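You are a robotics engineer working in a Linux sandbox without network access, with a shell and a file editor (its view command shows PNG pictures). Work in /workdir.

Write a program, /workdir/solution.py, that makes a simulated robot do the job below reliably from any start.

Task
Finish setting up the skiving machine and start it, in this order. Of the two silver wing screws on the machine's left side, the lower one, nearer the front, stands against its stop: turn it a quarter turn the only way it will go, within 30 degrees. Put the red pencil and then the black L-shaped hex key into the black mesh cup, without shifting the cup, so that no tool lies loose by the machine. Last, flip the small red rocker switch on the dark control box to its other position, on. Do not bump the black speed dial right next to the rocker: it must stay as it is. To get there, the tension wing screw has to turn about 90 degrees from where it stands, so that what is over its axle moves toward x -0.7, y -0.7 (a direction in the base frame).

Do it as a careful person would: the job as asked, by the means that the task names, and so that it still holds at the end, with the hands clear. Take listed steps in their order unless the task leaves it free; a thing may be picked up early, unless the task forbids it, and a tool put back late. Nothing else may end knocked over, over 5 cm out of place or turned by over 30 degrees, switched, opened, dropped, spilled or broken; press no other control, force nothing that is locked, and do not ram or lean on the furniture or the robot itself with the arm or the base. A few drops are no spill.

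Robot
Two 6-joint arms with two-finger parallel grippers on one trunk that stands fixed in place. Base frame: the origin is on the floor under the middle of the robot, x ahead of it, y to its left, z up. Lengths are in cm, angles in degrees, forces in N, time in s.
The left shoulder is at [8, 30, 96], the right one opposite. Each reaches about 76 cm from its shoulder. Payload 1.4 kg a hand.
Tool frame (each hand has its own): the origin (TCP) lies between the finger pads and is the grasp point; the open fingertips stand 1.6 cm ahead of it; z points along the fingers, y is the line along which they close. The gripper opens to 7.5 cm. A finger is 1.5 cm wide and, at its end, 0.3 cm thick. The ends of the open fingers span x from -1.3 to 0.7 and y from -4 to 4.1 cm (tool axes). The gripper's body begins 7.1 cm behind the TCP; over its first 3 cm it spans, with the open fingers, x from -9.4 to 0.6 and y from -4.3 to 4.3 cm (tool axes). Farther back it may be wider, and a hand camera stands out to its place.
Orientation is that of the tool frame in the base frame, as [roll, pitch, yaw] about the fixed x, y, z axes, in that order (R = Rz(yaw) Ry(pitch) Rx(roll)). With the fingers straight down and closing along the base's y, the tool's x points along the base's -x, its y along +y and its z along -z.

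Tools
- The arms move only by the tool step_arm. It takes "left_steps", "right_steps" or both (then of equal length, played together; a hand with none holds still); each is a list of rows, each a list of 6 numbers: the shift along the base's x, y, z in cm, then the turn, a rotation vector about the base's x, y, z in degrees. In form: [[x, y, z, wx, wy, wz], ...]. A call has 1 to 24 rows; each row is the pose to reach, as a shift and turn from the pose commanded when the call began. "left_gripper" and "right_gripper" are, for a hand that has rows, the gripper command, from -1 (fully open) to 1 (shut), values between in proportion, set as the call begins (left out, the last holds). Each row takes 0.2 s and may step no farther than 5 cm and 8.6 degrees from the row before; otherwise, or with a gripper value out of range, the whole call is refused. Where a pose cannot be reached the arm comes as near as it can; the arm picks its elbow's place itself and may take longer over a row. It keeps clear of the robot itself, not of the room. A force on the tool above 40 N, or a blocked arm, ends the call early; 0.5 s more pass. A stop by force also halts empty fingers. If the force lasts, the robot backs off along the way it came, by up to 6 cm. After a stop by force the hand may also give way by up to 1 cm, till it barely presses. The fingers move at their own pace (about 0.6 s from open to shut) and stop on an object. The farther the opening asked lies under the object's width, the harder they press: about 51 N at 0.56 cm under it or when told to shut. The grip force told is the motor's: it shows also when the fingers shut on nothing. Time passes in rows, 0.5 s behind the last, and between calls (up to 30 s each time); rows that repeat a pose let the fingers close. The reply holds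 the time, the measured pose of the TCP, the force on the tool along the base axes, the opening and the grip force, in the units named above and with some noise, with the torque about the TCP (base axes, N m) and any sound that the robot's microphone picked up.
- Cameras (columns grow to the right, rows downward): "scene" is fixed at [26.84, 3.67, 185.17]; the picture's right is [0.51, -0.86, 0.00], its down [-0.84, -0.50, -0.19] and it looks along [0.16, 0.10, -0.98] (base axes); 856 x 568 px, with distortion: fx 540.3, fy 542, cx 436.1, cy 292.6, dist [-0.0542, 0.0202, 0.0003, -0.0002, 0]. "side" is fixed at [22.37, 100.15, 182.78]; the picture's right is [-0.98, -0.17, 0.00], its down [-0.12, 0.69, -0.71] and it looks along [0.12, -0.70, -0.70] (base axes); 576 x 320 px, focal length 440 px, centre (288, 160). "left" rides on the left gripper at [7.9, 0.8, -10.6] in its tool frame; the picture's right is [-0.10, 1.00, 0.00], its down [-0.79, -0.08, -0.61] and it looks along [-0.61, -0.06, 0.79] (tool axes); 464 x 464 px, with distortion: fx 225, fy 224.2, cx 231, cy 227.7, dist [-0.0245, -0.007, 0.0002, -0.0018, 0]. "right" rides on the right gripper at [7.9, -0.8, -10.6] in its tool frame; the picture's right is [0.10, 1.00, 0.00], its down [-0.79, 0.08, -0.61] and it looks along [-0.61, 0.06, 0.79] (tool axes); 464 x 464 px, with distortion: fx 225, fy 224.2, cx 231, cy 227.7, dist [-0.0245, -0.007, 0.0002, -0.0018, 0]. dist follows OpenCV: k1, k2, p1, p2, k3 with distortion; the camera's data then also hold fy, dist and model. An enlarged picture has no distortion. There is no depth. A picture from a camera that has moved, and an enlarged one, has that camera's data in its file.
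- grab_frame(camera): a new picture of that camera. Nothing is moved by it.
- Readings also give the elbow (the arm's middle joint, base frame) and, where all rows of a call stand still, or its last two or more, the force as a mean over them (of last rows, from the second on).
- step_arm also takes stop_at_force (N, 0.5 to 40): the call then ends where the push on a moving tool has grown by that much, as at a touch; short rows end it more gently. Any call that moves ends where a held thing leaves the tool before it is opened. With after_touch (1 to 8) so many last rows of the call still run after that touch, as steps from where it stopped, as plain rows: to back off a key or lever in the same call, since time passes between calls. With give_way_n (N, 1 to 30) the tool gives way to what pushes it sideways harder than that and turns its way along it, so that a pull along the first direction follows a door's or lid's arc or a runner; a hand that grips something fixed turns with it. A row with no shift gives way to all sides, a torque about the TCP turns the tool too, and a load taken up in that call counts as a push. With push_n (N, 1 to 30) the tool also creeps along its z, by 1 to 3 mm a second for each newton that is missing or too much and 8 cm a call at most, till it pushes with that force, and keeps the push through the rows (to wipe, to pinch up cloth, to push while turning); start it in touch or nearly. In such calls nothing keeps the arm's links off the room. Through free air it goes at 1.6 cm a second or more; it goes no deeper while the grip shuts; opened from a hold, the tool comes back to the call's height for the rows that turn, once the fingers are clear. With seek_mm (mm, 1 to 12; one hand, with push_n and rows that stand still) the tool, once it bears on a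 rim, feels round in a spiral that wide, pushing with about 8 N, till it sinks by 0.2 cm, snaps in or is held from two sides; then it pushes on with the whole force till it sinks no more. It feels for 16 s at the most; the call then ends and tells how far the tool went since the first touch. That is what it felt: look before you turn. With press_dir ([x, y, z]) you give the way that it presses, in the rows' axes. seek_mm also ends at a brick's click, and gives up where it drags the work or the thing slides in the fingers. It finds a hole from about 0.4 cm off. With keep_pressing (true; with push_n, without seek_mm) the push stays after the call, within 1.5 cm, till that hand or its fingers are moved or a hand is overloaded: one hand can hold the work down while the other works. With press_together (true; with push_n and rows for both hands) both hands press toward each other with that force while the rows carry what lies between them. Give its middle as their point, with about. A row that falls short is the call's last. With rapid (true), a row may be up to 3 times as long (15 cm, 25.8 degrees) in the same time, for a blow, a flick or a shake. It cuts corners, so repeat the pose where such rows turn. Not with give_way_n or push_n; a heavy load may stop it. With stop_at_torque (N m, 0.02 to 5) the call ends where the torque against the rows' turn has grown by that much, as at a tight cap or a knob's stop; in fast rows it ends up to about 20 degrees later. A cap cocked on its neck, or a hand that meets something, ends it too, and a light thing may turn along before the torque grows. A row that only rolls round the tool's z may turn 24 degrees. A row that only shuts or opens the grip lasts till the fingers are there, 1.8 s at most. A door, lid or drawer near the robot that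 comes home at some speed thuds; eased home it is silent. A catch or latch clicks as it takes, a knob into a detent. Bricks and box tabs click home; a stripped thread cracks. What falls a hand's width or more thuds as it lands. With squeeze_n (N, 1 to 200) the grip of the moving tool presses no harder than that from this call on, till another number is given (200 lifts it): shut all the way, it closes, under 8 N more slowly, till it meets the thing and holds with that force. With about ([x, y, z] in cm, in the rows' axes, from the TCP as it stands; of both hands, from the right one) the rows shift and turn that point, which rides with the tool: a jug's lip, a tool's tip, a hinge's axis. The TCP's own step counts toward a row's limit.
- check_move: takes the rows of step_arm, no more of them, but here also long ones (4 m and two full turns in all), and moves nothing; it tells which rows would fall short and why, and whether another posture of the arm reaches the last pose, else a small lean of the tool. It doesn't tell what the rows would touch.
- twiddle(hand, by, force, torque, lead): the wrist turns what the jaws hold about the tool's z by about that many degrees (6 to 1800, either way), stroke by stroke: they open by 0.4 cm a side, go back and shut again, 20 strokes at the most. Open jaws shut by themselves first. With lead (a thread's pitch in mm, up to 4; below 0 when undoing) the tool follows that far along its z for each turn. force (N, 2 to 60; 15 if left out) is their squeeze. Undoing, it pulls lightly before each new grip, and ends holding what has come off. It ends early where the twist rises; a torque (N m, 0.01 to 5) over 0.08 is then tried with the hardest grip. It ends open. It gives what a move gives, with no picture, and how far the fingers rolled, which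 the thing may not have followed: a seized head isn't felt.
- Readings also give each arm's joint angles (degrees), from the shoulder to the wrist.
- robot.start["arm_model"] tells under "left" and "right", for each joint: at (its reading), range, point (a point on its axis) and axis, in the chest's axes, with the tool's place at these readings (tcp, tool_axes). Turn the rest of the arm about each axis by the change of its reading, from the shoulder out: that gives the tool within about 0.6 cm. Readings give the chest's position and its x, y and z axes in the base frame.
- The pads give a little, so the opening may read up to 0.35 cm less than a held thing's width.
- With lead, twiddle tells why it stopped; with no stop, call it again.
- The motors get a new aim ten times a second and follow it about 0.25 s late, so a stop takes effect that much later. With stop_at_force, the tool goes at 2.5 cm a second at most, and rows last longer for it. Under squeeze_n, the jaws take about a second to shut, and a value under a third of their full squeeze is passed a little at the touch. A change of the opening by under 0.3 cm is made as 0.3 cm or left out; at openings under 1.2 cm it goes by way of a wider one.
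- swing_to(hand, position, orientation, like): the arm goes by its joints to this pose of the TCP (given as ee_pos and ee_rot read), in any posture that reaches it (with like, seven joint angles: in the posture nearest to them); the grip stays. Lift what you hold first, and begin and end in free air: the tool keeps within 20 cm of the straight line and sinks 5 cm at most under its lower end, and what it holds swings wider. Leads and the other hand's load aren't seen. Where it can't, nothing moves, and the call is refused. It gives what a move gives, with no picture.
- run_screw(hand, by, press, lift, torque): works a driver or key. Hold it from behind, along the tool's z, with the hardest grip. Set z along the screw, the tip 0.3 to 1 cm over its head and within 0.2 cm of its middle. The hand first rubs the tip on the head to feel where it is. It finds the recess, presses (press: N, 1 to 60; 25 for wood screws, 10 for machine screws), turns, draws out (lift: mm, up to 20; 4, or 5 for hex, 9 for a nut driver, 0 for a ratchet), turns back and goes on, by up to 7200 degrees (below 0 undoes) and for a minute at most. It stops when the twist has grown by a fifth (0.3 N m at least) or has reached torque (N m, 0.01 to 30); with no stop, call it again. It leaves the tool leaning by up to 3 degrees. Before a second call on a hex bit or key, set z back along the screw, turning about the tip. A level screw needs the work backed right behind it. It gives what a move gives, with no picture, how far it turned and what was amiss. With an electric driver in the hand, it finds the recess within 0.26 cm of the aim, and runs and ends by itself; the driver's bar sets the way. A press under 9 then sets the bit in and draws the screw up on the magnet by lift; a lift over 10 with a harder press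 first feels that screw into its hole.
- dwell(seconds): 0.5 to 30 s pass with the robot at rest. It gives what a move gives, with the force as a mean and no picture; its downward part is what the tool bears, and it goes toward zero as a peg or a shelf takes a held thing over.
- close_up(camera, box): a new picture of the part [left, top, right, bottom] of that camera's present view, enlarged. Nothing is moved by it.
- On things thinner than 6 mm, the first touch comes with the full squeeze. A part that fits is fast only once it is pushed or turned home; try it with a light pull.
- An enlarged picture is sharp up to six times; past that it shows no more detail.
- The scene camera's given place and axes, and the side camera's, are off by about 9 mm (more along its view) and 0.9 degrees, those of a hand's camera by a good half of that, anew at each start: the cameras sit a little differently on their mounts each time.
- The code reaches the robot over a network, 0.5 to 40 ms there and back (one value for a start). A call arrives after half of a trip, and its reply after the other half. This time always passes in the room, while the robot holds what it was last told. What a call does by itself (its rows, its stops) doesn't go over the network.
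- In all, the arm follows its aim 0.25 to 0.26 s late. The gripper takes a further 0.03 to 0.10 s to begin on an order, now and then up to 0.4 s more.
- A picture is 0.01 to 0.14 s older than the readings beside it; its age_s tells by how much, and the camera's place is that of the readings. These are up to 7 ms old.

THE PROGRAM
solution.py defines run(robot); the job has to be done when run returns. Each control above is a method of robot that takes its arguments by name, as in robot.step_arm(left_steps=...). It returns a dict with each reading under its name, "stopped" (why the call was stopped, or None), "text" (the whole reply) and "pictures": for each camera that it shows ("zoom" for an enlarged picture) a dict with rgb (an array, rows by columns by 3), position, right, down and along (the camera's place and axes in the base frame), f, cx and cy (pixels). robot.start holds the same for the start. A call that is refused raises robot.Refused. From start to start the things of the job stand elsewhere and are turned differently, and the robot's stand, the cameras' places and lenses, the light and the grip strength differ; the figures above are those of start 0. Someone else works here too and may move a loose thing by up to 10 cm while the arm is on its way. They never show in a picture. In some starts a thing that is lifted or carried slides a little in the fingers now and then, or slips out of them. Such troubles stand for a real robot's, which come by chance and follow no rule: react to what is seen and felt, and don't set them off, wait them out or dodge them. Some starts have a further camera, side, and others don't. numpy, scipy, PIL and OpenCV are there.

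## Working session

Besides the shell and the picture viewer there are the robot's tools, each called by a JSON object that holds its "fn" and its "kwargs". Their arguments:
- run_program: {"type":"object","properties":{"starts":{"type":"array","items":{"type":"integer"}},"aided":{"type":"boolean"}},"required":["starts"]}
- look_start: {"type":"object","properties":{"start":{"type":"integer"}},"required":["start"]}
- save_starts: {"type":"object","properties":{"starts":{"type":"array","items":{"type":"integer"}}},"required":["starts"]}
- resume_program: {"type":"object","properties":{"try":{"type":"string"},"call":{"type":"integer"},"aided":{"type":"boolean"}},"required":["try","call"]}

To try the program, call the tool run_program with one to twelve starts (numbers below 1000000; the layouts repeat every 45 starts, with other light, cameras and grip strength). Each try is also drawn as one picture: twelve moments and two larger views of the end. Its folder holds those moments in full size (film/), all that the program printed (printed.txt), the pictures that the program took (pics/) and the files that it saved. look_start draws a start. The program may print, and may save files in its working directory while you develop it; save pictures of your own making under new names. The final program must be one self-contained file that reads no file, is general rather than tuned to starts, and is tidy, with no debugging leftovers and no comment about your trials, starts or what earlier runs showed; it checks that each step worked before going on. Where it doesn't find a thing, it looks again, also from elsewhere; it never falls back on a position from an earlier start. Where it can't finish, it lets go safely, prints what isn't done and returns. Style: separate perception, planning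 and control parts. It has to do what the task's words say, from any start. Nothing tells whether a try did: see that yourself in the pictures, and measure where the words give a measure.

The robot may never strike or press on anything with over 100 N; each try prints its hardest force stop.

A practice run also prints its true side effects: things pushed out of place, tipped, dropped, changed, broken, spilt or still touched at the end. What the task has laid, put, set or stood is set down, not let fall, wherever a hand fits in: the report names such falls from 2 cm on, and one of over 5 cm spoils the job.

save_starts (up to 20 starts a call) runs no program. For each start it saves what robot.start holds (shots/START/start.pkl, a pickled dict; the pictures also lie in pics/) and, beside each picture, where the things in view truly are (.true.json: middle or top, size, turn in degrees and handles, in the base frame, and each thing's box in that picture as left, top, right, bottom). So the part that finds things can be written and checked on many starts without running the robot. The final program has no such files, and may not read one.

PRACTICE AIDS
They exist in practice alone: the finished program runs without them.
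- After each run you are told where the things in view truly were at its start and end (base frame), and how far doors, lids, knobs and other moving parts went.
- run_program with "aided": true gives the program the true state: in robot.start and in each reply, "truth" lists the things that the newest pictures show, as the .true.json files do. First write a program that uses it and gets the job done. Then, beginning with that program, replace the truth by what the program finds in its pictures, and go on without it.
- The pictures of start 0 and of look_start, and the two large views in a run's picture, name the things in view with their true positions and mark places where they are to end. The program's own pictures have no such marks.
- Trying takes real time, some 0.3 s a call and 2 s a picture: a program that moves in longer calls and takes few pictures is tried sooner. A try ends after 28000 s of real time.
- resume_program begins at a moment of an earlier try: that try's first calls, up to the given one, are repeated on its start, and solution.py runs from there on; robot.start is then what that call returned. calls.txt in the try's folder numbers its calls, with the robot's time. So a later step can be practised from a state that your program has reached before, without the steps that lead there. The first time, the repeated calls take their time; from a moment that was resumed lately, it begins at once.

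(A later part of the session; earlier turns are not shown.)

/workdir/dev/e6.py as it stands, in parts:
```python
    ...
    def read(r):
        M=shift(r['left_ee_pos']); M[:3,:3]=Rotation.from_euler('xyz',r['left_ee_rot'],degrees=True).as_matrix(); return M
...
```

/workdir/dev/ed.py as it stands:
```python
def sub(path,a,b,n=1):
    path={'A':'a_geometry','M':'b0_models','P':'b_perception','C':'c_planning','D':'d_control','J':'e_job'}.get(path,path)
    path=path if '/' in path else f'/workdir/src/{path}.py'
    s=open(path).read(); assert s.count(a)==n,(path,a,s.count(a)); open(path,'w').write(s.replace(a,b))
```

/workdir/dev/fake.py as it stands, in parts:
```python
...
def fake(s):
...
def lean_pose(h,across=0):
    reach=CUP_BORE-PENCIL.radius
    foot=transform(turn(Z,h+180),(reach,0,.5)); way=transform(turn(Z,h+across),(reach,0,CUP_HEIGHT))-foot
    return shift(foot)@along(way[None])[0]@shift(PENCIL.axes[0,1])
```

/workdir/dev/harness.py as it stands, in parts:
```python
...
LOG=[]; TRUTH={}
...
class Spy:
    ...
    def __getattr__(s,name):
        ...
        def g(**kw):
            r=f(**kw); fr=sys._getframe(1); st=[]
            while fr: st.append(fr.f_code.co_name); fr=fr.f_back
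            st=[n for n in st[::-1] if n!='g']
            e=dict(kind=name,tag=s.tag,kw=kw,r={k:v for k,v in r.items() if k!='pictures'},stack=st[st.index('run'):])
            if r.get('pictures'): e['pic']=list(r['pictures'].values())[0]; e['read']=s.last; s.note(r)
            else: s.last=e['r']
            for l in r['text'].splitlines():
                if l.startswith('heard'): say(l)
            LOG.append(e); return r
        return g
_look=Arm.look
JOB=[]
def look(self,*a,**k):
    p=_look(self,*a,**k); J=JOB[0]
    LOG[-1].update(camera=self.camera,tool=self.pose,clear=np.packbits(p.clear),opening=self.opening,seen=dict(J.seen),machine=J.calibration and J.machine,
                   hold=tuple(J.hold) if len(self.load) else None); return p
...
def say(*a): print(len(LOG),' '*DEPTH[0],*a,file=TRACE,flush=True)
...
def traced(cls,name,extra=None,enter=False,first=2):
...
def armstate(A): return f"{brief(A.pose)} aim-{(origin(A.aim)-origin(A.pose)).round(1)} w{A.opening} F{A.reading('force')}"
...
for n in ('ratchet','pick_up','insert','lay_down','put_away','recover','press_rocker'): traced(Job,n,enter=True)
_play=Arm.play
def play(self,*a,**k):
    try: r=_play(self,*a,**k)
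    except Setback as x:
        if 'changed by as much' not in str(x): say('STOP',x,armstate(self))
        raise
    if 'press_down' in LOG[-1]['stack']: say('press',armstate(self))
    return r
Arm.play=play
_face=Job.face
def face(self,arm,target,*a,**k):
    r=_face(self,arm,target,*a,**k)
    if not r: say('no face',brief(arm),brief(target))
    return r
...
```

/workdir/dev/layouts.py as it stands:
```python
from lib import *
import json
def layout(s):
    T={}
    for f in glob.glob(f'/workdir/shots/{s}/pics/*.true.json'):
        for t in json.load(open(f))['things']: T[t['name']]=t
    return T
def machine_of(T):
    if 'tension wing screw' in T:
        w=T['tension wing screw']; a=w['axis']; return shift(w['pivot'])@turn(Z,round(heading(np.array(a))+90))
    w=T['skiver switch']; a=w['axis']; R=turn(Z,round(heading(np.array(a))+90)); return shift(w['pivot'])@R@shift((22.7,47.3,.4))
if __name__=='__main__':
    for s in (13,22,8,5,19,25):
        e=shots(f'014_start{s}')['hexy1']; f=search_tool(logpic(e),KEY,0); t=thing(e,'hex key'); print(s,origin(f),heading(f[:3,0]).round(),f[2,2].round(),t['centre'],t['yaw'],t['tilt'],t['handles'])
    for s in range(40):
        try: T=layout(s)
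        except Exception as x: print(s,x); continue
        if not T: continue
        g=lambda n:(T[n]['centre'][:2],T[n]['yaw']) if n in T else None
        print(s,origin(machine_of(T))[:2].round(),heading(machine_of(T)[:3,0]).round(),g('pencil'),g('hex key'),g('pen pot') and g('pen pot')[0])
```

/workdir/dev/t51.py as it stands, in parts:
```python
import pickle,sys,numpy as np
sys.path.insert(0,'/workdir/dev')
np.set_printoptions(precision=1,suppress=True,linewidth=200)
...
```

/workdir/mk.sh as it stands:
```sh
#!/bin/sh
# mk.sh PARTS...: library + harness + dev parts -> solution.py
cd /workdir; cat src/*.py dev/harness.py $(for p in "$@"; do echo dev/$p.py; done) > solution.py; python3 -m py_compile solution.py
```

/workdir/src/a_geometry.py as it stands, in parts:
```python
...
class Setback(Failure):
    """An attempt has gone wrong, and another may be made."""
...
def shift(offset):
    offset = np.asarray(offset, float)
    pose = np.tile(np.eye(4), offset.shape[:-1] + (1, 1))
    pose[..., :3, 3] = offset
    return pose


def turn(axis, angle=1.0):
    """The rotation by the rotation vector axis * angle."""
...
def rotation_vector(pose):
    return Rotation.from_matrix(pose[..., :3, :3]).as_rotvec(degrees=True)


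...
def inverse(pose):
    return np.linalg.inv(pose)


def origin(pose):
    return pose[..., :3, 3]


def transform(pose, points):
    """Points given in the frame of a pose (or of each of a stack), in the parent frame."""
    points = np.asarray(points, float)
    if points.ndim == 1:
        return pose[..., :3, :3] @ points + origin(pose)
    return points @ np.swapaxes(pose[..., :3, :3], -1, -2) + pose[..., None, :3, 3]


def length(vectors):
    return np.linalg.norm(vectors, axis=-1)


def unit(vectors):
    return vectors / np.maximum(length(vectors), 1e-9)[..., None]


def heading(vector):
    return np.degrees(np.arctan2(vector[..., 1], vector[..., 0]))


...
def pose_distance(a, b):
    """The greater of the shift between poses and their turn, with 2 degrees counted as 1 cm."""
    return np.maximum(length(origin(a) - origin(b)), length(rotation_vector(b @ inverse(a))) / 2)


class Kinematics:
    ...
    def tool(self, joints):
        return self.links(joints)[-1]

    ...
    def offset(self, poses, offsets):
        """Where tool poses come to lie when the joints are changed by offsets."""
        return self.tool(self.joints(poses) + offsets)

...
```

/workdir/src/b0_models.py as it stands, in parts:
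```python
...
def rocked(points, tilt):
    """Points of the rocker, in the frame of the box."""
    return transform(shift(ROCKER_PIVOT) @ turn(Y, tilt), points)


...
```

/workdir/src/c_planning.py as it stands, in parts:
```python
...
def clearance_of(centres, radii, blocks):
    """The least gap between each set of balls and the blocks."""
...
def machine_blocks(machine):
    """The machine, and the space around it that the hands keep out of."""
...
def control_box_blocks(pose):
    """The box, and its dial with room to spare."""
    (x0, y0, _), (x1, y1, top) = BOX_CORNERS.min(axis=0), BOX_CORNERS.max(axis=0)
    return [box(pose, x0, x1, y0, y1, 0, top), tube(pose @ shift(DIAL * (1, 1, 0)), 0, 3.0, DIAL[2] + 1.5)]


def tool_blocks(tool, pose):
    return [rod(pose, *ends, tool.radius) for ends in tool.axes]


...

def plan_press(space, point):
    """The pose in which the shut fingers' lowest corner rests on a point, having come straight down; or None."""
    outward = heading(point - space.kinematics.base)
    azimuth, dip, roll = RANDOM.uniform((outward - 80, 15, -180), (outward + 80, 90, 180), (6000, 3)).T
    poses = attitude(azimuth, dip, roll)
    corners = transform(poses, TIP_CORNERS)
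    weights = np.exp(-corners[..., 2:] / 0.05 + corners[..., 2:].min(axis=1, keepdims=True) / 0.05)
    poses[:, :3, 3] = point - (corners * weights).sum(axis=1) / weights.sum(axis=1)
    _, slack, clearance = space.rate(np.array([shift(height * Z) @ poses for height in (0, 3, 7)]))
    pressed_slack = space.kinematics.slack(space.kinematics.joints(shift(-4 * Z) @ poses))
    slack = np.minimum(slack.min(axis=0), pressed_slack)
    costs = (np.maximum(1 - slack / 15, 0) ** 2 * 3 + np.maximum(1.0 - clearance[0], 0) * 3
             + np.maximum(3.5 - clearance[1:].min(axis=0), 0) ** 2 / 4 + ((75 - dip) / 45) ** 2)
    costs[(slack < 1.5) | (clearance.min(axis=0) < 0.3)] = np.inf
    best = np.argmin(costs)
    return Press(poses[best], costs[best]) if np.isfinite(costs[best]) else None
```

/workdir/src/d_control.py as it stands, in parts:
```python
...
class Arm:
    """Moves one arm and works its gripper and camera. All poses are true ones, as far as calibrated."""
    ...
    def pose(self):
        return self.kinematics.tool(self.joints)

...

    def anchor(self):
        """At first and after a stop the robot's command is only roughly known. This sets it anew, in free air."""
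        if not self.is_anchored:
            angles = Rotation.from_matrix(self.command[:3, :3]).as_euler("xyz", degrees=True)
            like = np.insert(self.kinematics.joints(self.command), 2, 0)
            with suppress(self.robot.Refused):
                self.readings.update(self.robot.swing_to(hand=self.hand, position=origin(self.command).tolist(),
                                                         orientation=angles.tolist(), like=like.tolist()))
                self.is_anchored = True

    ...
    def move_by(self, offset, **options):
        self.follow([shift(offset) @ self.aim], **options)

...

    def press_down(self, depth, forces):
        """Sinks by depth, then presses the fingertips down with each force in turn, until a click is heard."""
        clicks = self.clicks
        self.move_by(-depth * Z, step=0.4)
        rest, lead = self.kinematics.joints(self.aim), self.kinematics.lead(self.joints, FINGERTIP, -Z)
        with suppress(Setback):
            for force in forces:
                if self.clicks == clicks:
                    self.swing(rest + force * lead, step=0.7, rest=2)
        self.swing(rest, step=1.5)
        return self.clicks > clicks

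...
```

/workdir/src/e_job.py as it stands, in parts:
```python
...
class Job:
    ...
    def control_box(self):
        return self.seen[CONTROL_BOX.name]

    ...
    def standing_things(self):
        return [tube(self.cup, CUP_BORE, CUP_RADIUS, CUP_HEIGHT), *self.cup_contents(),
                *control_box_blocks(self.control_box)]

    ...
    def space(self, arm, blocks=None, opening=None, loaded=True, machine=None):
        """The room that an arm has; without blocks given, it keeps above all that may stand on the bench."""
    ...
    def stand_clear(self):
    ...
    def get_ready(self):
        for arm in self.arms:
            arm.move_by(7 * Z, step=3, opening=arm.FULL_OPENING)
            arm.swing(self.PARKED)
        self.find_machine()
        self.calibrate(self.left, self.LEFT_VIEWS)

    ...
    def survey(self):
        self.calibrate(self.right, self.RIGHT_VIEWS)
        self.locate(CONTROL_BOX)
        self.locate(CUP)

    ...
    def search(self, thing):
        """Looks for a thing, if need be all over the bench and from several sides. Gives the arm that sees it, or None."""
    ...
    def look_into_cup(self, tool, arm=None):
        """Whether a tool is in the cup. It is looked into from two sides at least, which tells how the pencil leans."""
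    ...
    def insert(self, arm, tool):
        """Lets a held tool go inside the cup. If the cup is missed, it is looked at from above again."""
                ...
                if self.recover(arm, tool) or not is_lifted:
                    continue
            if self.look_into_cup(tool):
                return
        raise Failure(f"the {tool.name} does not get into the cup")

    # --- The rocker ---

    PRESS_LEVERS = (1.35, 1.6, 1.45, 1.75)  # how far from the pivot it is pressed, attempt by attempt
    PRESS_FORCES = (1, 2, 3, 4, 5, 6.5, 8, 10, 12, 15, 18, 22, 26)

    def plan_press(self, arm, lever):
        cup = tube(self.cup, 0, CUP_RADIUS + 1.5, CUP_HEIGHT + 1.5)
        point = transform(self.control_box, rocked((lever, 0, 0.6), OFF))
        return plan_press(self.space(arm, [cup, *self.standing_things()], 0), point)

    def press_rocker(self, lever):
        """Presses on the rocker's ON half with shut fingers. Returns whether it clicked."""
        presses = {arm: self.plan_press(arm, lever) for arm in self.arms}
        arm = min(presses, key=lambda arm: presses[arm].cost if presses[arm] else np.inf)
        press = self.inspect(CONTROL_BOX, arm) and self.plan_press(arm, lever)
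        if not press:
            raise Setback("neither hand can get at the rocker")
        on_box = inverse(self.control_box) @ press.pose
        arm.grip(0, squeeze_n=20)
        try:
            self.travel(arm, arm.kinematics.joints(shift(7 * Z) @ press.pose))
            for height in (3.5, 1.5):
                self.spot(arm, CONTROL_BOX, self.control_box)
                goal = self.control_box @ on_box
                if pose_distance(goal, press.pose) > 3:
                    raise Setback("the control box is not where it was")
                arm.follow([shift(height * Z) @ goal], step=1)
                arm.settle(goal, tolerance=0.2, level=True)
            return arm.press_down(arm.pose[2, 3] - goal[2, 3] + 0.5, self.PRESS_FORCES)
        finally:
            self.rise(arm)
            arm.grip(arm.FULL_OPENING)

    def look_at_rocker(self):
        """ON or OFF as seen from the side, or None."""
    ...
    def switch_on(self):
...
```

```bash
cd /workdir; cat > /tmp/e.py <<'E'
import sys; sys.path.insert(0,'/workdir/dev')
from ed import sub
s=open('/workdir/src/d_control.py').read()
a=s.index('    def play('); b=s.index('    def anchor(')
s=s[:a]+'''    def send(self, way, rows, **options):
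        """Commands, in one call, those rows of a way of motor poses. Raises a Setback if that is cut short."""
        poses = way[rows]
        steps = np.hstack([origin(poses) - origin(self.command), rotation_vector(poses @ inverse(self.command))])
        reply = self.robot.step_arm(**{f"{self.hand}_steps": steps.tolist()}, **options)
        self.readings.update(reply)
        self.command = poses[-1]
        lines = reply["text"].splitlines()
        self.clicks += any(line.startswith("heard") and "click" in line for line in lines)
        stop = reply["stopped"] or next((line for line in lines if "out of reach" in line), None)
        if stop:
            on_way = "row's line" in stop or "out of reach" in stop
            self.command = way[np.argmin(pose_distance(way, self.motor_pose))] if on_way else self.motor_pose
            self.is_anchored = False
            raise Setback(stop)

    def play(self, joints, step, opening=None, rest=1, **options):
        """Commands a densely sampled way, in rows at most step apart.

        Each call starts and ends gently, since the soft joints overshoot a sudden halt.
        """
        if opening is not None:
            options[f"{self.hand}_gripper"] = float(np.clip(1 - 2 * opening / self.FULL_OPENING, -1, 1))
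        way = self.kinematics.tool(joints - self.kinematics.offsets)
        steps = np.maximum(pose_distance(way[:-1], way[1:]), np.abs(np.diff(joints, axis=0)).max(axis=1) / 2)
        travelled = np.concatenate([[0], np.cumsum(steps)])
        legs = int(travelled[-1] / (12 * step)) + 1
        count = int(np.pi / 2 * travelled[-1] / legs / step) + 1
        eased = (1 - np.cos(np.pi * np.minimum(np.arange(1, count + rest + 1) / count, 1))) / 2
        for leg in range(legs):
            self.send(way, np.searchsorted(travelled, (leg + eased) / legs * travelled[-1] - 1e-9), **options)

'''+s[b:]
a=s.index('    def press_down('); b=s.index('    def look(')
s=s[:a]+'''    def press(self, force):
        """Presses the fingertips down with a force and lets up again. Returns whether a click was heard."""
        clicks, lead = self.clicks, self.kinematics.lead(self.joints, FINGERTIP, -Z)
        forces = force * np.sin(np.linspace(0, np.pi, 25)) ** 2
        self.send(self.kinematics.offset(self.command, np.outer(forces, lead)), slice(1, None))
        return self.clicks > clicks

'''+s[b:]
open('/workdir/src/d_control.py','w').write(s)
sub('J','''            return arm.press_down(arm.pose[2, 3] - goal[2, 3] + 0.5, self.PRESS_FORCES)
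''','''            arm.move_by((goal[2, 3] - 0.5 - arm.pose[2, 3]) * Z, step=0.4)
            return any(arm.press(force) for force in self.PRESS_FORCES)
''')
sub('J','(1, 2, 3, 4, 5, 6.5, 8, 10, 12, 15, 18, 22, 26)','(3, 5, 7, 9, 12, 15, 19)')
sub('J','(1.35, 1.6, 1.45, 1.75)','(1.3, 1.5, 1.1, 1.4)')
sub('J','''        point = transform(self.control_box, rocked((lever, 0, 0.6), OFF))
        return plan_press(self.space(arm, [cup, *self.standing_things()], 0), point)
''','''        face = self.control_box @ shift(rocked((lever, 0, 0.6), OFF)) @ turn(Y, ON)
        return plan_press(self.space(arm, [cup, *self.standing_things()], 0), face)
''')
sub('C','''def plan_press(space, point):
    """The pose in which the shut fingers' lowest corner rests on a point, having come straight down; or None."""
    outward = heading(point - space.kinematics.base)''','''def plan_press(space, face):
    """The pose in which the shut fingers, having come straight down, touch a face at its origin; or None."""
    outward = heading(origin(face) - space.kinematics.base)''')
sub('C','''    weights = np.exp(-corners[..., 2:] / 0.05 + corners[..., 2:].min(axis=1, keepdims=True) / 0.05)
    poses[:, :3, 3] = point - ''','''    weights = np.exp(-corners @ face[:3, 2:3] / 0.05)
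    poses[:, :3, 3] = origin(face) - ''')
sub('/workdir/dev/harness.py','''_play=Arm.play
def play(self,*a,**k):
    try: r=_play(self,*a,**k)''','''_play=Arm.send
def play(self,*a,**k):
    try: r=_play(self,*a,**k)''')
sub('/workdir/dev/harness.py','''    if 'press_down' in LOG[-1]['stack']: say('press',armstate(self))
    return r
Arm.play=play''','''    return r
Arm.send=play
traced(Arm,'press',lambda s,a,r,n:armstate(s))''')
E
python3 /tmp/e.py; cat > dev/press.py <<'E'
def main(robot):
    job=Job(robot); job.get_ready(); job.survey(); job.in_cup=[ANYWHERE_IN_CUP]
    job.switch_on()
    job.PRESS_FORCES=(12,19); job.press_rocker(1.3)
    job.stand_clear()
E
./mk.sh press
```

```text
(no output)
```

{"fn": "run_program", "kwargs": {"starts": [2,25,8,21], "aided": true}}

```text
start 2: the program ran to its end; ended at 169 s after 90 calls; force stops 0; side effects: none; picture: runs/038_start2/film.png
truly, at the start (base frame, cm): tension wing screw middle [57.5, 49.8, 83.3], turned to -180.0 degrees (shut -180.0, open 180.0); pencil middle [33.2, 12.4, 78.4], turned 62.0 degrees; pen pot middle [57.6, -7.0, 82.9], turned -134.0 degrees; hex key middle [40.7, -4.4, 78.2], turned -157.0 degrees; skiver switch middle [74.6, 0.6, 83.1], turned to 9.0 degrees (shut 9.0, open -9.0); speed dial middle [78.1, -3.1, 83.4], turned to -45.0 degrees (shut -45.0, open 45.0); tan leather offcut middle [43.4, 32.2, 78.1], turned -15.0 degrees; chestnut trial strip middle [37.8, 34.3, 78.1], turned -49.0 degrees; roller tilt knob middle [48.5, 37.6, 82.9], turned to 0.0 degrees (shut -180.0, open 180.0); brown leather middle [53.6, 35.3, 87.9], turned to 0.6 degrees (shut 0.0, open 80.0); small knurled knob middle [54.2, 33.5, 83.9], turned to 0.0 degrees (shut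 -180.0, open 180.0); tan leather pocket middle [55.6, 37.3, 89.2], turned -45.0 degrees; tan leather pocket middle [29.3, 40.7, 78.4], turned -41.0 degrees; brown leather middle [27.3, 38.3, 78.4], turned to -0.0 degrees (shut 0.0, open 80.0); brown leather middle [31.3, 42.9, 78.4], turned to -0.0 degrees (shut 0.0, open 80.0); brown leather middle [33.6, 46.2, 78.4], turned to -0.0 degrees (shut 0.0, open 80.0)
truly, at the end (base frame, cm): tension wing screw middle [57.5, 49.8, 83.3], turned to -180.0 degrees (shut -180.0, open 180.0); pencil middle [33.2, 12.4, 78.4], turned 62.0 degrees; pen pot middle [57.6, -7.0, 82.9], turned -134.0 degrees; hex key middle [40.7, -4.4, 78.2], turned -157.0 degrees; skiver switch middle [74.6, 0.7, 83.1], turned to -9.0 degrees (shut 9.0, open -9.0); speed dial middle [78.1, -3.1, 83.4], turned to -45.0 degrees (shut -45.0, open 45.0); foot lift lever middle [57.7, 37.5, 103.7], turned to -0.0 degrees (shut 0.0, open 60.0); thickness dial middle [65.8, 40.0, 108.0], turned to 0.0 degrees (shut -60.0, open 120.0); tan leather pocket middle [55.6, 37.3, 89.2], turned -45.0 degrees; brown leather middle [53.6, 35.3, 87.9], turned to 0.6 degrees (shut 0.0, open 80.0); brown leather middle [57.5, 39.2, 90.4], turned to -0.5 degrees (shut 0.0, open 80.0); presser foot middle [62.5, 38.1, 95.3], slid to 0.06 (shut 0.0, open 0.8); roller tilt knob middle [48.5, 37.6, 82.9], turned to 0.0 degrees (shut -180.0, open 180.0); brown leather middle [31.3, 42.9, 78.4], turned to -0.0 degrees (shut 0.0, open 80.0); tan leather pocket middle [29.3, 40.7, 78.4], turned -41.0 degrees; brown leather middle [33.6, 46.2, 78.4], turned to -0.0 degrees (shut 0.0, open 80.0)
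truly, parts that move: tension wing screw turns from -180 (shut) to 180 (open) degrees: -180 at the start, -180 to -180 on the way, -180 at the end; skiver switch turns from 9 (shut) to -9 (open) degrees: 9 at the start, -9 to 9 on the way, -9 at the end; speed dial turns from -45 (shut) to 45 (open) degrees: -45 at the start, -45 to -45 on the way, -45 at the end; roller tilt knob turns from -180 (shut) to 180 (open) degrees: 0 at the start, 0 to 0 on the way, 0 at the end; brown leather turns from 0 (shut) to 80 (open) degrees: 0.6 at the start, 0.6 to 0.6 on the way, 0.6 at the end; small knurled knob turns from -180 (shut) to 180 (open) degrees: 0 at the start, 0 to 0 on the way, 0 at the end; brown leather turns from 0 (shut) to 80 (open) degrees: -0 at the start, -0 to -0 on the way, -0 at the end; brown leather turns from 0 (shut) to 80 (open) degrees: -0 at the start, -0 to -0 on the way, -0 at the end

start 25: the program crashed; ended at 148 s after 80 calls; force stops 0; side effects: none; picture: runs/038_start25/film.png
truly, at the start (base frame, cm): tension wing screw middle [57.5, 49.8, 83.3], turned to -180.0 degrees (shut -180.0, open 180.0); pencil middle [41.6, 10.6, 78.4], turned 72.0 degrees; pen pot middle [48.0, -16.5, 82.9], turned -121.0 degrees; hex key middle [34.0, -2.1, 78.2], turned -125.0 degrees; skiver switch middle [74.6, 0.6, 83.1], turned to 9.0 degrees (shut 9.0, open -9.0); speed dial middle [78.1, -3.1, 83.4], turned to -45.0 degrees (shut -45.0, open 45.0); tan back panel middle [27.1, 61.7, 78.4], turned -43.0 degrees; gridded work mat middle [21.9, 62.2, 78.1], turned -45.0 degrees; chestnut leather pocket middle [36.1, 48.1, 78.4], turned -52.0 degrees; black leather middle [38.0, 63.5, 78.4], turned to 0.0 degrees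 (shut 0.0, open 80.0); brown leather middle [38.4, 49.9, 78.4], turned to -0.0 degrees (shut 0.0, open 80.0); brown leather middle [33.6, 46.2, 78.4], turned to -0.0 degrees (shut 0.0, open 80.0); black leather strap middle [34.3, 67.5, 78.4], turned 43.0 degrees; brown leather middle [41.7, 52.3, 78.4], turned to 0.0 degrees (shut 0.0, open 80.0); brown leather middle [31.3, 42.9, 78.4], turned to -0.0 degrees (shut 0.0, open 80.0); skived tan pocket middle [43.5, 54.8, 78.4], turned 144.0 degrees
truly, at the end (base frame, cm): tension wing screw middle [57.5, 49.8, 83.3], turned to -180.0 degrees (shut -180.0, open 180.0); pencil middle [41.6, 10.6, 78.4], turned 72.0 degrees; pen pot middle [48.0, -16.5, 82.9], turned -121.0 degrees; hex key middle [34.0, -2.1, 78.2], turned -125.0 degrees; skiver switch middle [74.6, 0.7, 83.1], turned to -9.0 degrees (shut 9.0, open -9.0); speed dial middle [78.1, -3.1, 83.4], turned to -45.0 degrees (shut -45.0, open 45.0); hand wheel middle [82.7, 16.3, 84.6], turned to 10701.2 degrees (shut 0.0, open 360.0); chestnut leather offcut middle [61.2, 4.7, 78.1], turned -95.0 degrees; burnishing wheel middle [94.6, -5.5, 87.5], turned to 0.0 degrees (shut 0.0, open 360.0); spindle feed knob middle [64.5, 21.4, 80.8], turned to 0.0 degrees (shut -180.0, open 180.0); skiving machine cord middle [98.6, 11.0, 78.6]; wide knurled knob middle [60.8, 25.7, 81.3], turned to 0.0 degrees (shut -180.0, open 180.0); burnisher switch middle [95.1, -18.1, 81.7], turned to 9.0 degrees (shut 9.0, open -9.0); bench brush middle [87.8, -21.5, 79.8], turned -45.0 degrees; small knurled knob middle [54.2, 33.5, 83.9], turned to 0.0 degrees (shut -180.0, open 180.0); emery roller middle [61.0, 37.7, 88.7], turned to 2675.3 degrees (shut 0.0, open 360.0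)
truly, parts that move: tension wing screw turns from -180 (shut) to 180 (open) degrees: -180 at the start, -180 to -180 on the way, -180 at the end; skiver switch turns from 9 (shut) to -9 (open) degrees: 9 at the start, -9 to 9 on the way, -9 at the end; speed dial turns from -45 (shut) to 45 (open) degrees: -45 at the start, -45 to -45 on the way, -45 at the end; black leather turns from 0 (shut) to 80 (open) degrees: 0 at the start, 0 to 0 on the way, 0 at the end; brown leather turns from 0 (shut) to 80 (open) degrees: -0 at the start, -0 to -0 on the way, -0 at the end; brown leather turns from 0 (shut) to 80 (open) degrees: -0 at the start, -0 to -0 on the way, -0 at the end; brown leather turns from 0 (shut) to 80 (open) degrees: 0 at the start, 0 to 0 on the way, 0 at the end; brown leather turns from 0 (shut) to 80 (open) degrees: -0 at the start, -0 to -0 on the way, -0 at the end
Traceback (most recent call last):
  File "solution.py", line 1924, in run
    try: (main if 'main' in globals() else _run)(Spy(robot))
         ~~~~~~~~~~~~~~~~~~~~~~~~~~~~~~~~~~~~~~~^^^^^^^^^^^^
  File "solution.py", line 1987, in main
    job.PRESS_FORCES=(12,19); job.press_rocker(1.3)
                              ~~~~~~~~~~~~~~~~^^^^^
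  File "solution.py", line 1942, in g
    try: r=f(self,*a,**k)
           ~^^^^^^^^^^^^^
  File "solution.py", line 1843, in press_rocker
    return any(arm.press(force) for force in self.PRESS_FORCES)
  File "solution.py", line 1843, in <genexpr>
    return any(arm.press(force) for force in self.PRESS_FORCES)
               ~~~~~~~~~^^^^^^^
  File "solution.py", line 1942, in g
    try: r=f(self,*a,**k)
           ~^^^^^^^^^^^^^
  File "solution.py", line 1273, in press
    self.send(self.kinematics.offset(self.command, np.outer(forces, lead)), slice(1, None))
    ~~~~~~~~~^^^^^^^^^^^^^^^^^^^^^^^^^^^^^^^^^^^^^^^^^^^^^^^^^^^^^^^^^^^^^^^^^^^^^^^^^^^^^^
  File "solution.py", line 1963, in play
    try: r=_play(self,*a,**k)
           ~~~~~^^^^^^^^^^^^^
  File "solution.py", line 1213, in send
    raise Setback(stop)
<run_path>.Setback: stopped in row 13 (left hand): the arm was blocked (hand on something outside); the commanded pose is now the measured one

start 8: the program ran to its end; ended at 160 s after 82 calls; force stops 0; side effects: none; picture: runs/038_start8/film.png
truly, at the start (base frame, cm): tension wing screw middle [75.9, 9.5, 83.3], turned to -180.0 degrees (shut -180.0, open 180.0); pencil middle [44.4, -12.9, 78.4], turned -19.0 degrees; pen pot middle [44.4, -35.7, 82.9], turned 41.0 degrees; hex key middle [22.4, -19.7, 78.2], turned -44.0 degrees; skiver switch middle [53.2, -37.3, 83.1], turned to 9.0 degrees (shut 9.0, open -9.0); speed dial middle [53.0, -42.4, 83.4], turned to -45.0 degrees (shut -45.0, open 45.0); brown leather middle [46.4, 22.8, 78.4], turned to -0.0 degrees (shut 0.0, open 80.0); tan leather pocket middle [49.5, 23.0, 78.4], turned -86.0 degrees; brown leather middle [52.5, 23.2, 78.4], turned to -0.0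 degrees (shut 0.0, open 80.0); brown leather middle [56.5, 23.9, 78.4], turned to -0.0 degrees (shut 0.0, open 80.0); chestnut leather pocket middle [59.5, 23.5, 78.4], turned -97.0 degrees; chestnut trial strip middle [51.0, 12.5, 78.1], turned -94.0 degrees; brown leather middle [62.5, 23.1, 78.4], turned to -0.0 degrees (shut 0.0, open 80.0); gridded work mat middle [59.5, 43.5, 78.1], turned -90.0 degrees; chestnut leather offcut middle [55.0, -31.8, 78.1], turned -142.0 degrees; tan back panel middle [62.8, 39.5, 78.4], turned -88.0 degrees
truly, at the end (base frame, cm): tension wing screw middle [75.9, 9.5, 83.3], turned to -180.0 degrees (shut -180.0, open 180.0); pencil middle [44.4, -12.9, 78.4], turned -19.0 degrees; pen pot middle [34.8, -34.7, 82.9], turned 41.0 degrees; hex key middle [22.4, -19.7, 78.2], turned -44.0 degrees; skiver switch middle [53.2, -37.3, 83.1], turned to -9.0 degrees (shut 9.0, open -9.0); speed dial middle [53.0, -42.4, 83.4], turned to -45.0 degrees (shut -45.0, open 45.0)
truly, parts that move: tension wing screw turns from -180 (shut) to 180 (open) degrees: -180 at the start, -180 to -180 on the way, -180 at the end; skiver switch turns from 9 (shut) to -9 (open) degrees: 9 at the start, -9 to 9 on the way, -9 at the end; speed dial turns from -45 (shut) to 45 (open) degrees: -45 at the start, -45 to -45 on the way, -45 at the end; brown leather turns from 0 (shut) to 80 (open) degrees: -0 at the start, -0 to -0 on the way, -0 at the end; brown leather turns from 0 (shut) to 80 (open) degrees: -0 at the start, -0 to -0 on the way, -0 at the end; brown leather turns from 0 (shut) to 80 (open) degrees: -0 at the start, -0 to -0 on the way, -0 at the end; brown leather turns from 0 (shut) to 80 (open) degrees: -0 at the start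, -0 to -0 on the way, -0 at the end; spindle feed knob turns from -180 (shut) to 180 (open) degrees: 0 at the start, 0 to 0 on the way, 0 at the end

start 21: the program ran to its end; ended at 147 s after 79 calls; force stops 0; side effects: none; picture: runs/038_start21/film.png
truly, at the start (base frame, cm): tension wing screw middle [46.9, 60.4, 83.3], turned to -180.0 degrees (shut -180.0, open 180.0); pencil middle [29.1, 32.5, 78.4], turned 104.0 degrees; pen pot middle [41.8, 1.9, 82.9], turned -2.0 degrees; hex key middle [27.5, 14.4, 78.2], turned 132.0 degrees; skiver switch middle [64.0, 11.2, 83.1], turned to 9.0 degrees (shut 9.0, open -9.0); speed dial middle [67.5, 7.5, 83.4], turned to -45.0 degrees (shut -45.0, open 45.0); brown leather middle [23.0, 56.8, 78.4], turned to -0.0 degrees (shut 0.0, open 80.0); chestnut leather pocket middle [25.5, 58.7, 78.4], turned -52.0 degrees; brown leather middle [27.8, 60.5, 78.4], turned to -0.0 degrees (shut 0.0, open 80.0); brown leather middle [20.7, 53.5, 78.4], turned to -0.0 degrees (shut 0.0, open 80.0); tan leather pocket middle [18.7, 51.3, 78.4], turned -41.0 degrees; brown leather middle [31.1, 62.9, 78.4], turned to 0.0 degrees (shut 0.0, open 80.0); tan back panel middle [16.5, 72.3, 78.4], turned -43.0 degrees; skived tan pocket middle [32.9, 65.4, 78.4], turned 144.0 degrees; brown leather middle [16.7, 48.9, 78.4], turned to -0.0 degrees (shut 0.0, open 80.0); black leather middle [27.4, 74.1, 78.4], turned to 0.0 degrees (shut 0.0, open 80.0)
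truly, at the end (base frame, cm): tension wing screw middle [46.9, 60.4, 83.3], turned to -180.0 degrees (shut -180.0, open 180.0); pencil middle [29.1, 32.5, 78.4], turned 104.0 degrees; pen pot middle [41.8, 1.9, 82.9], turned -2.0 degrees; hex key middle [27.5, 14.4, 78.2], turned 132.0 degrees; skiver switch middle [64.0, 11.3, 83.1], turned to -9.0 degrees (shut 9.0, open -9.0); speed dial middle [67.5, 7.5, 83.4], turned to -45.0 degrees (shut -45.0, open 45.0); foot lift lever middle [47.1, 48.1, 103.7], turned to -0.0 degrees (shut 0.0, open 60.0); thickness dial middle [55.2, 50.6, 108.0], turned to 0.0 degrees (shut -60.0, open 120.0); presser foot middle [51.9, 48.7, 95.3], slid to 0.06 (shut 0.0, open 0.8); tan leather pocket middle [45.0, 47.9, 89.2], turned -45.0 degrees; brown leather middle [46.9, 49.8, 90.4], turned to -0.5 degrees (shut 0.0, open 80.0); brown leather middle [43.0, 45.9, 87.9], turned to 0.6 degrees (shut 0.0, open 80.0); emery roller middle [50.4, 48.3, 88.7], turned to 3489.5 degrees (shut 0.0, open 360.0); small knurled knob middle [43.6, 44.1, 83.9], turned to 0.0 degrees (shut -180.0, open 180.0); edge guide middle [53.9, 54.6, 91.8], slid to 0.0 (shut 0.0, open 0.5); roller tilt knob middle [37.9, 48.2, 82.9], turned to 0.0 degrees (shut -180.0, open 180.0)
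truly, parts that move: tension wing screw turns from -180 (shut) to 180 (open) degrees: -180 at the start, -180 to -180 on the way, -180 at the end; skiver switch turns from 9 (shut) to -9 (open) degrees: 9 at the start, -9 to 9 on the way, -9 at the end; speed dial turns from -45 (shut) to 45 (open) degrees: -45 at the start, -45 to -45 on the way, -45 at the end; brown leather turns from 0 (shut) to 80 (open) degrees: -0 at the start, -0 to -0 on the way, -0 at the end; brown leather turns from 0 (shut) to 80 (open) degrees: -0 at the start, -0 to -0 on the way, -0 at the end; brown leather turns from 0 (shut) to 80 (open) degrees: -0 at the start, -0 to -0 on the way, -0 at the end; brown leather turns from 0 (shut) to 80 (open) degrees: 0 at the start, 0 to 0 on the way, 0 at the end; brown leather turns from 0 (shut) to 80 (open) degrees: -0 at the start, -0 to -0 on the way, -0 at the end
```

```bash
cd /workdir; for s in 2 25 8 21; do grep -E "press|STOP|heard|look_at_rocker|cup" runs/038_start$s/trace.txt | cut -c1-170; echo; done
```

```text
41  spot R cup = <[56.6 -7.9 78.3] 0> (71/0.72) T[57.6, -7.0, 82.9] -134.0 0 
43  spot R cup = <[56.6 -8.3 78.2] 0> (74/0.82) T[57.6, -7.0, 82.9] -134.0 0 
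43  > press_rocker 1.30
43   plan_press L 1.30 = (<[74.   0.9 84.6] -138> 2.47) dip 17
43   plan_press R 1.30 = None None
48   plan_press L 1.30 = (<[74.3  0.9 85.3] 100> 2.22) dip 15
60   press 3 = False <[74.7  0.6 85.8] 95> aim-[-0.4  0.2 -2. ] w0.0 F[ 1.5 -0.3  2. ]
60    heard: click
61   press 5 = True <[74.7  0.7 85.4] 97> aim-[-0.4  0.1 -1.7] w0.0 F[-3.1  1.1  1.1]
69  look_at_rocker = 9 (0.09 61.59) T[74.6, 0.7, 83.1] -9.0
69  > press_rocker 1.30
69   plan_press L 1.30 = (<[74.7  1.3 84.7] 50> 2.68) dip 29
69   plan_press R 1.30 = None None
74   plan_press L 1.30 = (<[74.4  1.  85.2] -135> 2.42) dip 15
84   press 12 = False <[74.2  0.7 85.5] -131> aim-[-0.3  0.1 -1.2] w0.0 F[-4.   1.8  1.6]
85   press 19 = False <[74.2  0.7 85.5] -130> aim-[-0.3  0.1 -1.2] w0.0 F[ 4.1 -0.9  0.5]

46  spot R cup = <[ 49.2 -16.3  78.2] 0> (60/0.75) T[48.0, -16.5, 82.9] -121.0 0 
48  spot R cup = <[ 48.9 -16.6  78. ] 0> (76/0.84) T[48.0, -16.5, 82.9] -121.0 0 
48  > press_rocker 1.30
48   plan_press L 1.30 = (<[75.   1.7 84.8] -95> 1.66) dip 24
48   plan_press R 1.30 = None None
52   plan_press L 1.30 = (<[75.5  2.  84.8] -98> 1.77) dip 21
60    heard: click
61   press 3 = True <[75.6  2.3 84.7] -98> aim-[-0.4  0.2 -1.6] w0.0 F[ 7.2 -3.   0. ]
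66  look_at_rocker = 9 (0.76 19.13) T[74.6, 0.7, 83.1] -9.0
66  > press_rocker 1.30
66   plan_press L 1.30 = (<[75.7  2.6 84.7] -107> 1.85) dip 22
66   plan_press R 1.30 = None None
68   plan_press L 1.30 = (<[75.5  2.3 84.7] -109> 1.85) dip 19
77   press 12 = False <[75.7  2.4 84.8] -109> aim-[-0.3  0.2 -1.4] w0.02 F[-7.2  1.6  1.7]
78    STOP stopped in row 13 (left hand): the arm was blocked (hand on something outside); the commanded pose is now the measured one <[75.4  2.5 84.5] -109> aim-[0. 0. 0
78    !! press stopped in row 13 (left hand): the arm was blocked (hand on something outside); the commanded pose is now the measured one
80   !! press_rocker stopped in row 13 (left hand): the arm was blocked (hand on something outside); the commanded pose is now the measured one

44  spot R cup = <[ 36.3 -34.6  78.1] 0> (57/0.83) T[34.8, -34.7, 82.9] 41.0 0 
46  spot R cup = <[ 36.1 -34.9  78.2] 0> (76/0.84) T[34.8, -34.7, 82.9] 41.0 0 
46  > press_rocker 1.30
46   plan_press L 1.30 = None None
46   plan_press R 1.30 = (<[ 56.2 -36.5  85.2] -106> 0.36) dip 77
49   plan_press R 1.30 = (<[ 56.3 -36.3  85.1] -106> 0.36) dip 76
57    heard: click
58   press 3 = True <[ 56.4 -36.4  85. ] -106> aim-[-0.2  0.2 -0.9] w0.0 F[0.8 0.  2.7]
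64  look_at_rocker = 9 (1.05 16.56) T[53.2, -37.3, 83.1] -9.0
64  > press_rocker 1.30
64   plan_press L 1.30 = None None
64   plan_press R 1.30 = (<[ 55.8 -36.4  85.2] -105> 0.36) dip 75
66   plan_press R 1.30 = (<[ 56.2 -36.5  85.1] -111> 0.36) dip 73
76   press 12 = False <[ 56.4 -36.3  85. ] -111> aim-[-0.2  0.2 -0.5] w0.0 F[4.6 0.1 1.1]
77   press 19 = False <[ 56.4 -36.3  84.9] -110> aim-[-0.2  0.1 -0.4] w0.0 F[-2.  -0.3  0.5]

43  spot L cup = <[40.8  1.8 79. ] 0> (66/0.70) T[41.8, 1.9, 82.9] -2.0 0 
45  spot L cup = <[40.8  1.7 79.1] 0> (69/0.76) T[41.8, 1.9, 82.9] -2.0 0 
45  > press_rocker 1.30
45   plan_press L 1.30 = (<[64.2 12.2 85.1] -107> 0.57) dip 58
45   plan_press R 1.30 = (<[63.6 11.  84.8] -58> 1.33) dip 32
47   plan_press L 1.30 = (<[64.  12.7 85.7] -92> 0.47) dip 62
55   press 3 = False <[64.2 12.5 86.2] -92> aim-[-0.3  0.2 -1.2] w0.03 F[-3.3  0.8  1.5]
55    heard: click
56   press 5 = True <[64.1 12.8 85.7] -92> aim-[-0.3 -0.  -0.7] w0.03 F[ 6.4 -1.6  0.3]
62  look_at_rocker = 9 (0.44 17.38) T[64.0, 11.3, 83.1] -9.0
62  > press_rocker 1.30
62   plan_press L 1.30 = (<[63.7 12.3 86. ] -90> 0.48) dip 62
62   plan_press R 1.30 = (<[63.1 11.3 85.8] -56> 1.15) dip 36
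64   plan_press L 1.30 = (<[64.2 12.8 85.7] -99> 0.52) dip 60
73   press 12 = False <[64.  12.5 85.7] -99> aim-[-0.1  0.  -0.6] w0.0 F[-2.1 -0.3  2.3]
74   press 19 = False <[64.  12.5 85.7] -99> aim-[-0.1  0.1 -0.6] w0.0 F[-3.5  1.3  1.1]
```

```bash
cd /workdir; cat > /tmp/e.py <<'E'
import sys; sys.path.insert(0,'/workdir/dev')
from ed import sub
sub('J','(3, 5, 7, 9, 12, 15, 19)','(3, 5, 7, 9, 12, 16)')
sub('J','''            with suppress(Setback):
                has_clicked = self.press_rocker(lever)
                state = self.look_at_rocker()
                if state == ON or state is None and has_clicked:
                    return
''','''            has_clicked = False
            with suppress(Setback):
                has_clicked = self.press_rocker(lever)
            state = self.look_at_rocker()
            if state == ON or state is None and has_clicked:
                return
''')
E
python3 /tmp/e.py; cat dev/fake.py; cat dev/t44.py | head -40
```

```text
from layouts import *
class FArm:
    FULL_OPENING=7.5
    def __init__(s,h): s.hand=h; s.kinematics=Kinematics(h); s.load=np.empty((0,4)); s.opening=7.5
def fake(s):
    T=layout(s)
    if not all(n in T for n in('pen pot','skiver switch')): return None
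    J=Job.__new__(Job); J.left,J.right=J.arms=[FArm('left'),FArm('right')]
    class C: pass
    J.calibration=C(); J.calibration.machine=machine_of(T); J.in_cup=[]; J.hold=None
    w=T['skiver switch']; d=np.array(T['speed dial']['pivot'])-w['pivot'] if 'speed dial' in T else None
    yaw=round(heading(np.array(w['axis']))+90)
    J.seen={'cup':shift([*T['pen pot']['centre'][:2],BENCH]),'control box':shift([*w['pivot'][:2],BENCH])@turn(Z,yaw)}
    J.T=T; J.seen['cup'][2,3]+=.9
    return J
def lean_pose(h,across=0):
    reach=CUP_BORE-PENCIL.radius
    foot=transform(turn(Z,h+180),(reach,0,.5)); way=transform(turn(Z,h+across),(reach,0,CUP_HEIGHT))-foot
    return shift(foot)@along(way[None])[0]@shift(PENCIL.axes[0,1])
# close-by sightings of the machine: true and false fits, with and without the handle hidden
from lib import *
import os
def hull(a,b,r):
    a,b=np.array(a),np.array(b); u=unit(np.cross(b-a,Y)); v=unit(np.cross(b-a,u)); t=np.linspace(0,2*np.pi,8,endpoint=False)
    ring=r*(np.outer(np.cos(t),u)+np.outer(np.sin(t),v)); return np.vstack([a+ring,b+ring])
H=hull((-7.8,-2.5,5.2),(-14.3,-2.7,0),0.75)
for d in sorted(glob.glob('/workdir/runs/03[01]*'))+sorted(glob.glob('/workdir/runs/029*')):
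    L=pickle.load(open(d+'/log.pkl','rb'))
    idx=[i for i,e in enumerate(L) if 'pic' in e and 'sight_machine' in e['stack'] and 'ratchet' in e['stack']]
    for a,b in list(zip(idx[::2],idx[1::2]))[:2]:
        M=L[a]['machine']; out=[]
        for hide in (0,1):
            ps=[logpic(L[a]),logpic(L[b])]
            if hide: [p.hide(transform(M,H)) for p in ps]
            views=[(p,MACHINE_EDGES) for p in ps]
            f=refind(views,M,(0.4,0.8))
            bad=[]
            for k in range(4):
                Mf=shift(2.5*unit(RANDOM.normal(size=3)*(0.2,1,1)))@f.pose
                g=refind(views,Mf,(0.4,0.8))
                if length(origin(g.pose)-origin(f.pose))>0.5: bad.append(g.share)
            out.append(f'{f.found:3d}/{f.share:.2f} {six_values(inverse(M)@f.pose)[:3]} bad {max(bad,default=0):.2f}')
        print(os.path.basename(d),a,' | '.join(out),flush=True)
```

```bash
cd /workdir/dev; cat > t53.py <<'E'
from fake import *
J=fake(int(sys.argv[1])); print(J.control_box[:3,3])
xs=range(46,70,3); print('    ',*[f'{x:9d}' for x in xs])
for y in range(16,-20,-3):
    row=[]
    for x in xs:
        J.seen['cup']=shift((x,y,78.))
        if clearance_of(np.array([[x,y,80.]]),np.array([4.5]),machine_blocks(J.machine)+control_box_blocks(J.control_box))<0: row.append('         '); continue
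        ways = np.array([origin(J.cup) - each.kinematics.base for each in J.arms])
        across = unit(np.cross(Z, (1 / length(ways) ** 3) @ ways))
        away = np.sign(across @ (origin(J.cup) - origin(J.control_box)))
        J.in_cup=tool_blocks(PENCIL,lean_pose(heading(away*across)))
        ps=[J.plan_press(a,1.3) for a in J.arms]
        row.append('/'.join(f'{p.cost:4.1f}' if p else ' -- ' for p in ps))
    print(f'{y:4d}',*row,flush=True)
E
python3 t53.py 2; cat table.txt | head -50
```

```text
[74.6  0.6 78. ]
            46        49        52        55        58        61        64        67
  16  1.6/ 1.9  1.5/ 1.9  1.5/ 1.7  1.5/ 1.8  1.7/ 1.8                              
  13  1.4/ 1.9  1.5/ 1.8  1.6/ 2.0  1.6/ 1.9  1.9/ 1.8  2.1/ 1.8                    
  10  1.5/ 1.8  1.5/ 1.8  1.4/ 1.8  1.9/ 1.9  3.8/ 2.0  -- / 2.2  -- / 2.5  -- / 2.5
   7  1.4/ 1.8  1.4/ 1.8  1.5/ 1.9  2.5/ 2.0  6.4/ 3.2  -- / --   -- / 4.8  -- / 5.7
   4  1.4/ 1.7  1.5/ 2.0  1.7/ 1.9  4.0/ 2.3  4.9/ 3.4  -- / --   -- / --   -- / -- 
   1  1.5/ 2.1  1.4/ 1.8  1.7/ 1.8  1.9/ 2.5  4.6/ --   -- / --   -- / --           
  -2  1.4/ 1.9  1.4/ 2.2  1.6/ 5.0  1.6/ --   2.7/ --   5.0/ --   6.4/ --           
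  -5  1.4/ 1.9  1.4/ 2.3  1.5/ 3.2  1.6/ 4.9  2.0/ --   2.8/ --   2.2/ --   2.4/ -- 
  -8  1.5/ 1.9  1.6/ 2.0  1.6/ 2.6  1.7/ 4.4  1.6/ --   2.1/ --   1.9/ --   1.7/ -- 
 -11  1.6/ 1.8  1.4/ 1.8  1.5/ 2.0  1.4/ 2.5  1.8/ 3.0  1.8/ 5.5  1.6/ --   1.7/ -- 
 -14  1.6/ 1.7  1.4/ 1.9  1.5/ 1.9  1.5/ 1.9  1.5/ 1.8  1.6/ 1.8  1.4/ 3.3  1.6/ 4.1
 -17  1.5/ 1.8  1.5/ 1.8  1.5/ 1.9  1.5/ 2.0  1.4/ 1.8  1.5/ 1.9  1.5/ 2.1  1.5/ 2.3
-1203  -192  221 -1434  -171   27    -795  -183  542  -671  -184  546    -204  -185 -480   -29  -183 -481
  -42  -204  329   -41  -165   38       7  -158 -536  -199  -171 -531      38  -179  186    32  -217  410
-1604  -443 -459 -1624  -222 -516   -1154  -168 -489  -924  -336 -484    -941  -344 -469 -1090  -253 -473
 -932  -329 -524  -769  -381 -521    -909  -274  507 -1031  -280  397    -885  -320  545  -751  -321  554
 -836  -348   26  -833  -350 -265    -836  -334  193  -835  -334   56    -834  -349 -223  -829  -354 -451
 -727  -363 -528  -903  -323 -533    -712  -393 -481  -435  -380 -485    -495  -385 -476  -320  -313 -479
 -384  -378 -464  -579  -411 -464    -370  -362 -492  -229  -196 -479    -241  -181 -527  -430  -363 -542
  -47  -267  236   -48  -238  -61     -43  -291  514   -45  -211  378     -43  -473  625   -45  -274  509
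   27  -197 -477   136  -278 -474      31  -254  484    26  -394  603     123  -266 -473   208  -431 -468
-1426  -456 -487 -1618  -394 -478    -989  -496 -315  -982  -491   81    -651  -437 -341  -654  -434  188
 -640  -487  489   -65  -487  479    -582  -410 -466  -766  -404 -465    -502  -498  696  -369  -503  657
 -236  -485  639  -769  -491  616      12  -485  726   -72  -485  643     127  -456  104   135  -505 -113
  129  -521 -235   135  -551 -442     167  -455  263   167  -456  118     194  -485  545   406  -488  586
  221  -487  730     9  -488  723     250  -490  309   591  -489  312     268  -486  738   754  -484  740
  476  -478  342   278  -511  359     585  -591 -432   815  -590 -428     827  -601 -520   535  -597 -525
-1487  -530 -499 -1462  -953 -511     -96  -788 -458  -331  -790 -460     -92  -475  668   -77  -794  664
   18  -792  738    15  -497  736     128  -641  -45   130  -644 -360     177  -788 -455    12  -784 -455
  740  -495  758   744  -817  757    -929  -870 2039  -454  -975 2107    -502  -838  833    50  -838  833
 -497 -1022 2098  -953  -911 2029     -26  -840  830   462  -847  824   -1416 -1812 -490 -1425  -464 -492
 -680 -1108 1268  -501 -1112  880    -674 -1095 1915  -655 -1098 1449    -430 -1264 2331  -295 -1040 2334
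 -705 -1216 1608  -703 -1386 1619    -705 -1445 1548  -708 -1141 1547    -704 -1363 1780  -703 -1229 1777
 -703 -1218 1678  -703 -1411 1682    -666 -1357 1283  -653 -1098 1279    -593 -1472 2242  -597 -1109 2242
-1568 -1442 -526 -1551 -1662 -552   -1455 -1268 -511 -1447 -1873 -513   -1266 -1705  131 -1268 -1206  130
-1211 -1155  142 -1204 -1730  142    -695 -1468 1846  -699 -1463 1545    -655 -1519 1449  -666 -1516 1865
 -352 -1521 2266  -663 -1501 2221    -324 -1534 2337  -434 -1293 2330    -266 -1723  724  -284 -1278  738
 -233 -1578 2330  -452 -1355 2335   -1245 -1727  169 -1065 -1728  562   -1188 -1726  390  -906 -1729  686
-1005 -1728  629  -406 -1728  828    -666 -1725  739  -221 -1731  735   -1538 -2013  -53 -1542 -1827 -133
-1450 -1866  -72 -1458 -2045  -40     302 -1965 1450   332 -2012 1076   -1584 -2566  -66 -1568 -2405 -154
-1456 -2716 -504 -1456 -3118 -497   -1284 -2964   27 -1280 -2972 -272     872 -2381  753   871 -3649  764
-1416 -3836 -475 -1413 -2770 -484   -1291 -3374 -101 -1277 -3170 -100   -1281 -2979 -266 -1280 -3652 -263
-1273 -3661   18 -1277 -2938   19   -1463 -3449 -494 -1462 -3861 -491   -1276 -3663 -268 -1285 -3660   30
-1241 -3790  280 -1280 -3790 -261    -934 -3783  697 -1208 -3789  393     819 -3778  774  -772 -3782  757
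```

```bash
cd /workdir; cat > /tmp/e.py <<'E'
import sys; sys.path.insert(0,'/workdir/dev')
from ed import sub
sub('D','''        reply = self.robot.step_arm(**{f"{self.hand}_steps": steps.tolist()}, **options)
''','''        try:
            reply = self.robot.step_arm(**{f"{self.hand}_steps": steps.tolist()}, **options)
        except self.robot.Refused as refusal:
            raise Setback(refusal) from refusal
''')
E
python3 /tmp/e.py; ./mk.sh none; cat > dev/res.py <<'E'
import glob,re,sys
for d in sorted(glob.glob(f'/workdir/runs/{sys.argv[1]}_start*')):
    T=open(d+'/trace.txt').read().splitlines()
    ev=[re.sub(r' +',' ',l)[:int(sys.argv[2]) if len(sys.argv)>2 else 90] for l in T if re.search(r'STOP|setback|SAG|no face|= None \(|look_into_cup.*= False|lower_into.*= False|thud|rocker = (None|-9)|!! (lay|recover|put|press|rat)',l)]
    print('==',d.split('/')[-1],T[-1].split('END')[-1],'wings',sum('look_at_wings' in l for l in T),'picks',sum('> pick_up' in l for l in T),'press',[re.search(r'press (\d+)',l)[1] for l in T if re.search(r' press \d+ = True',l)])
    for l in ev: print('   ',l)
E
```

```text
(no output)
```

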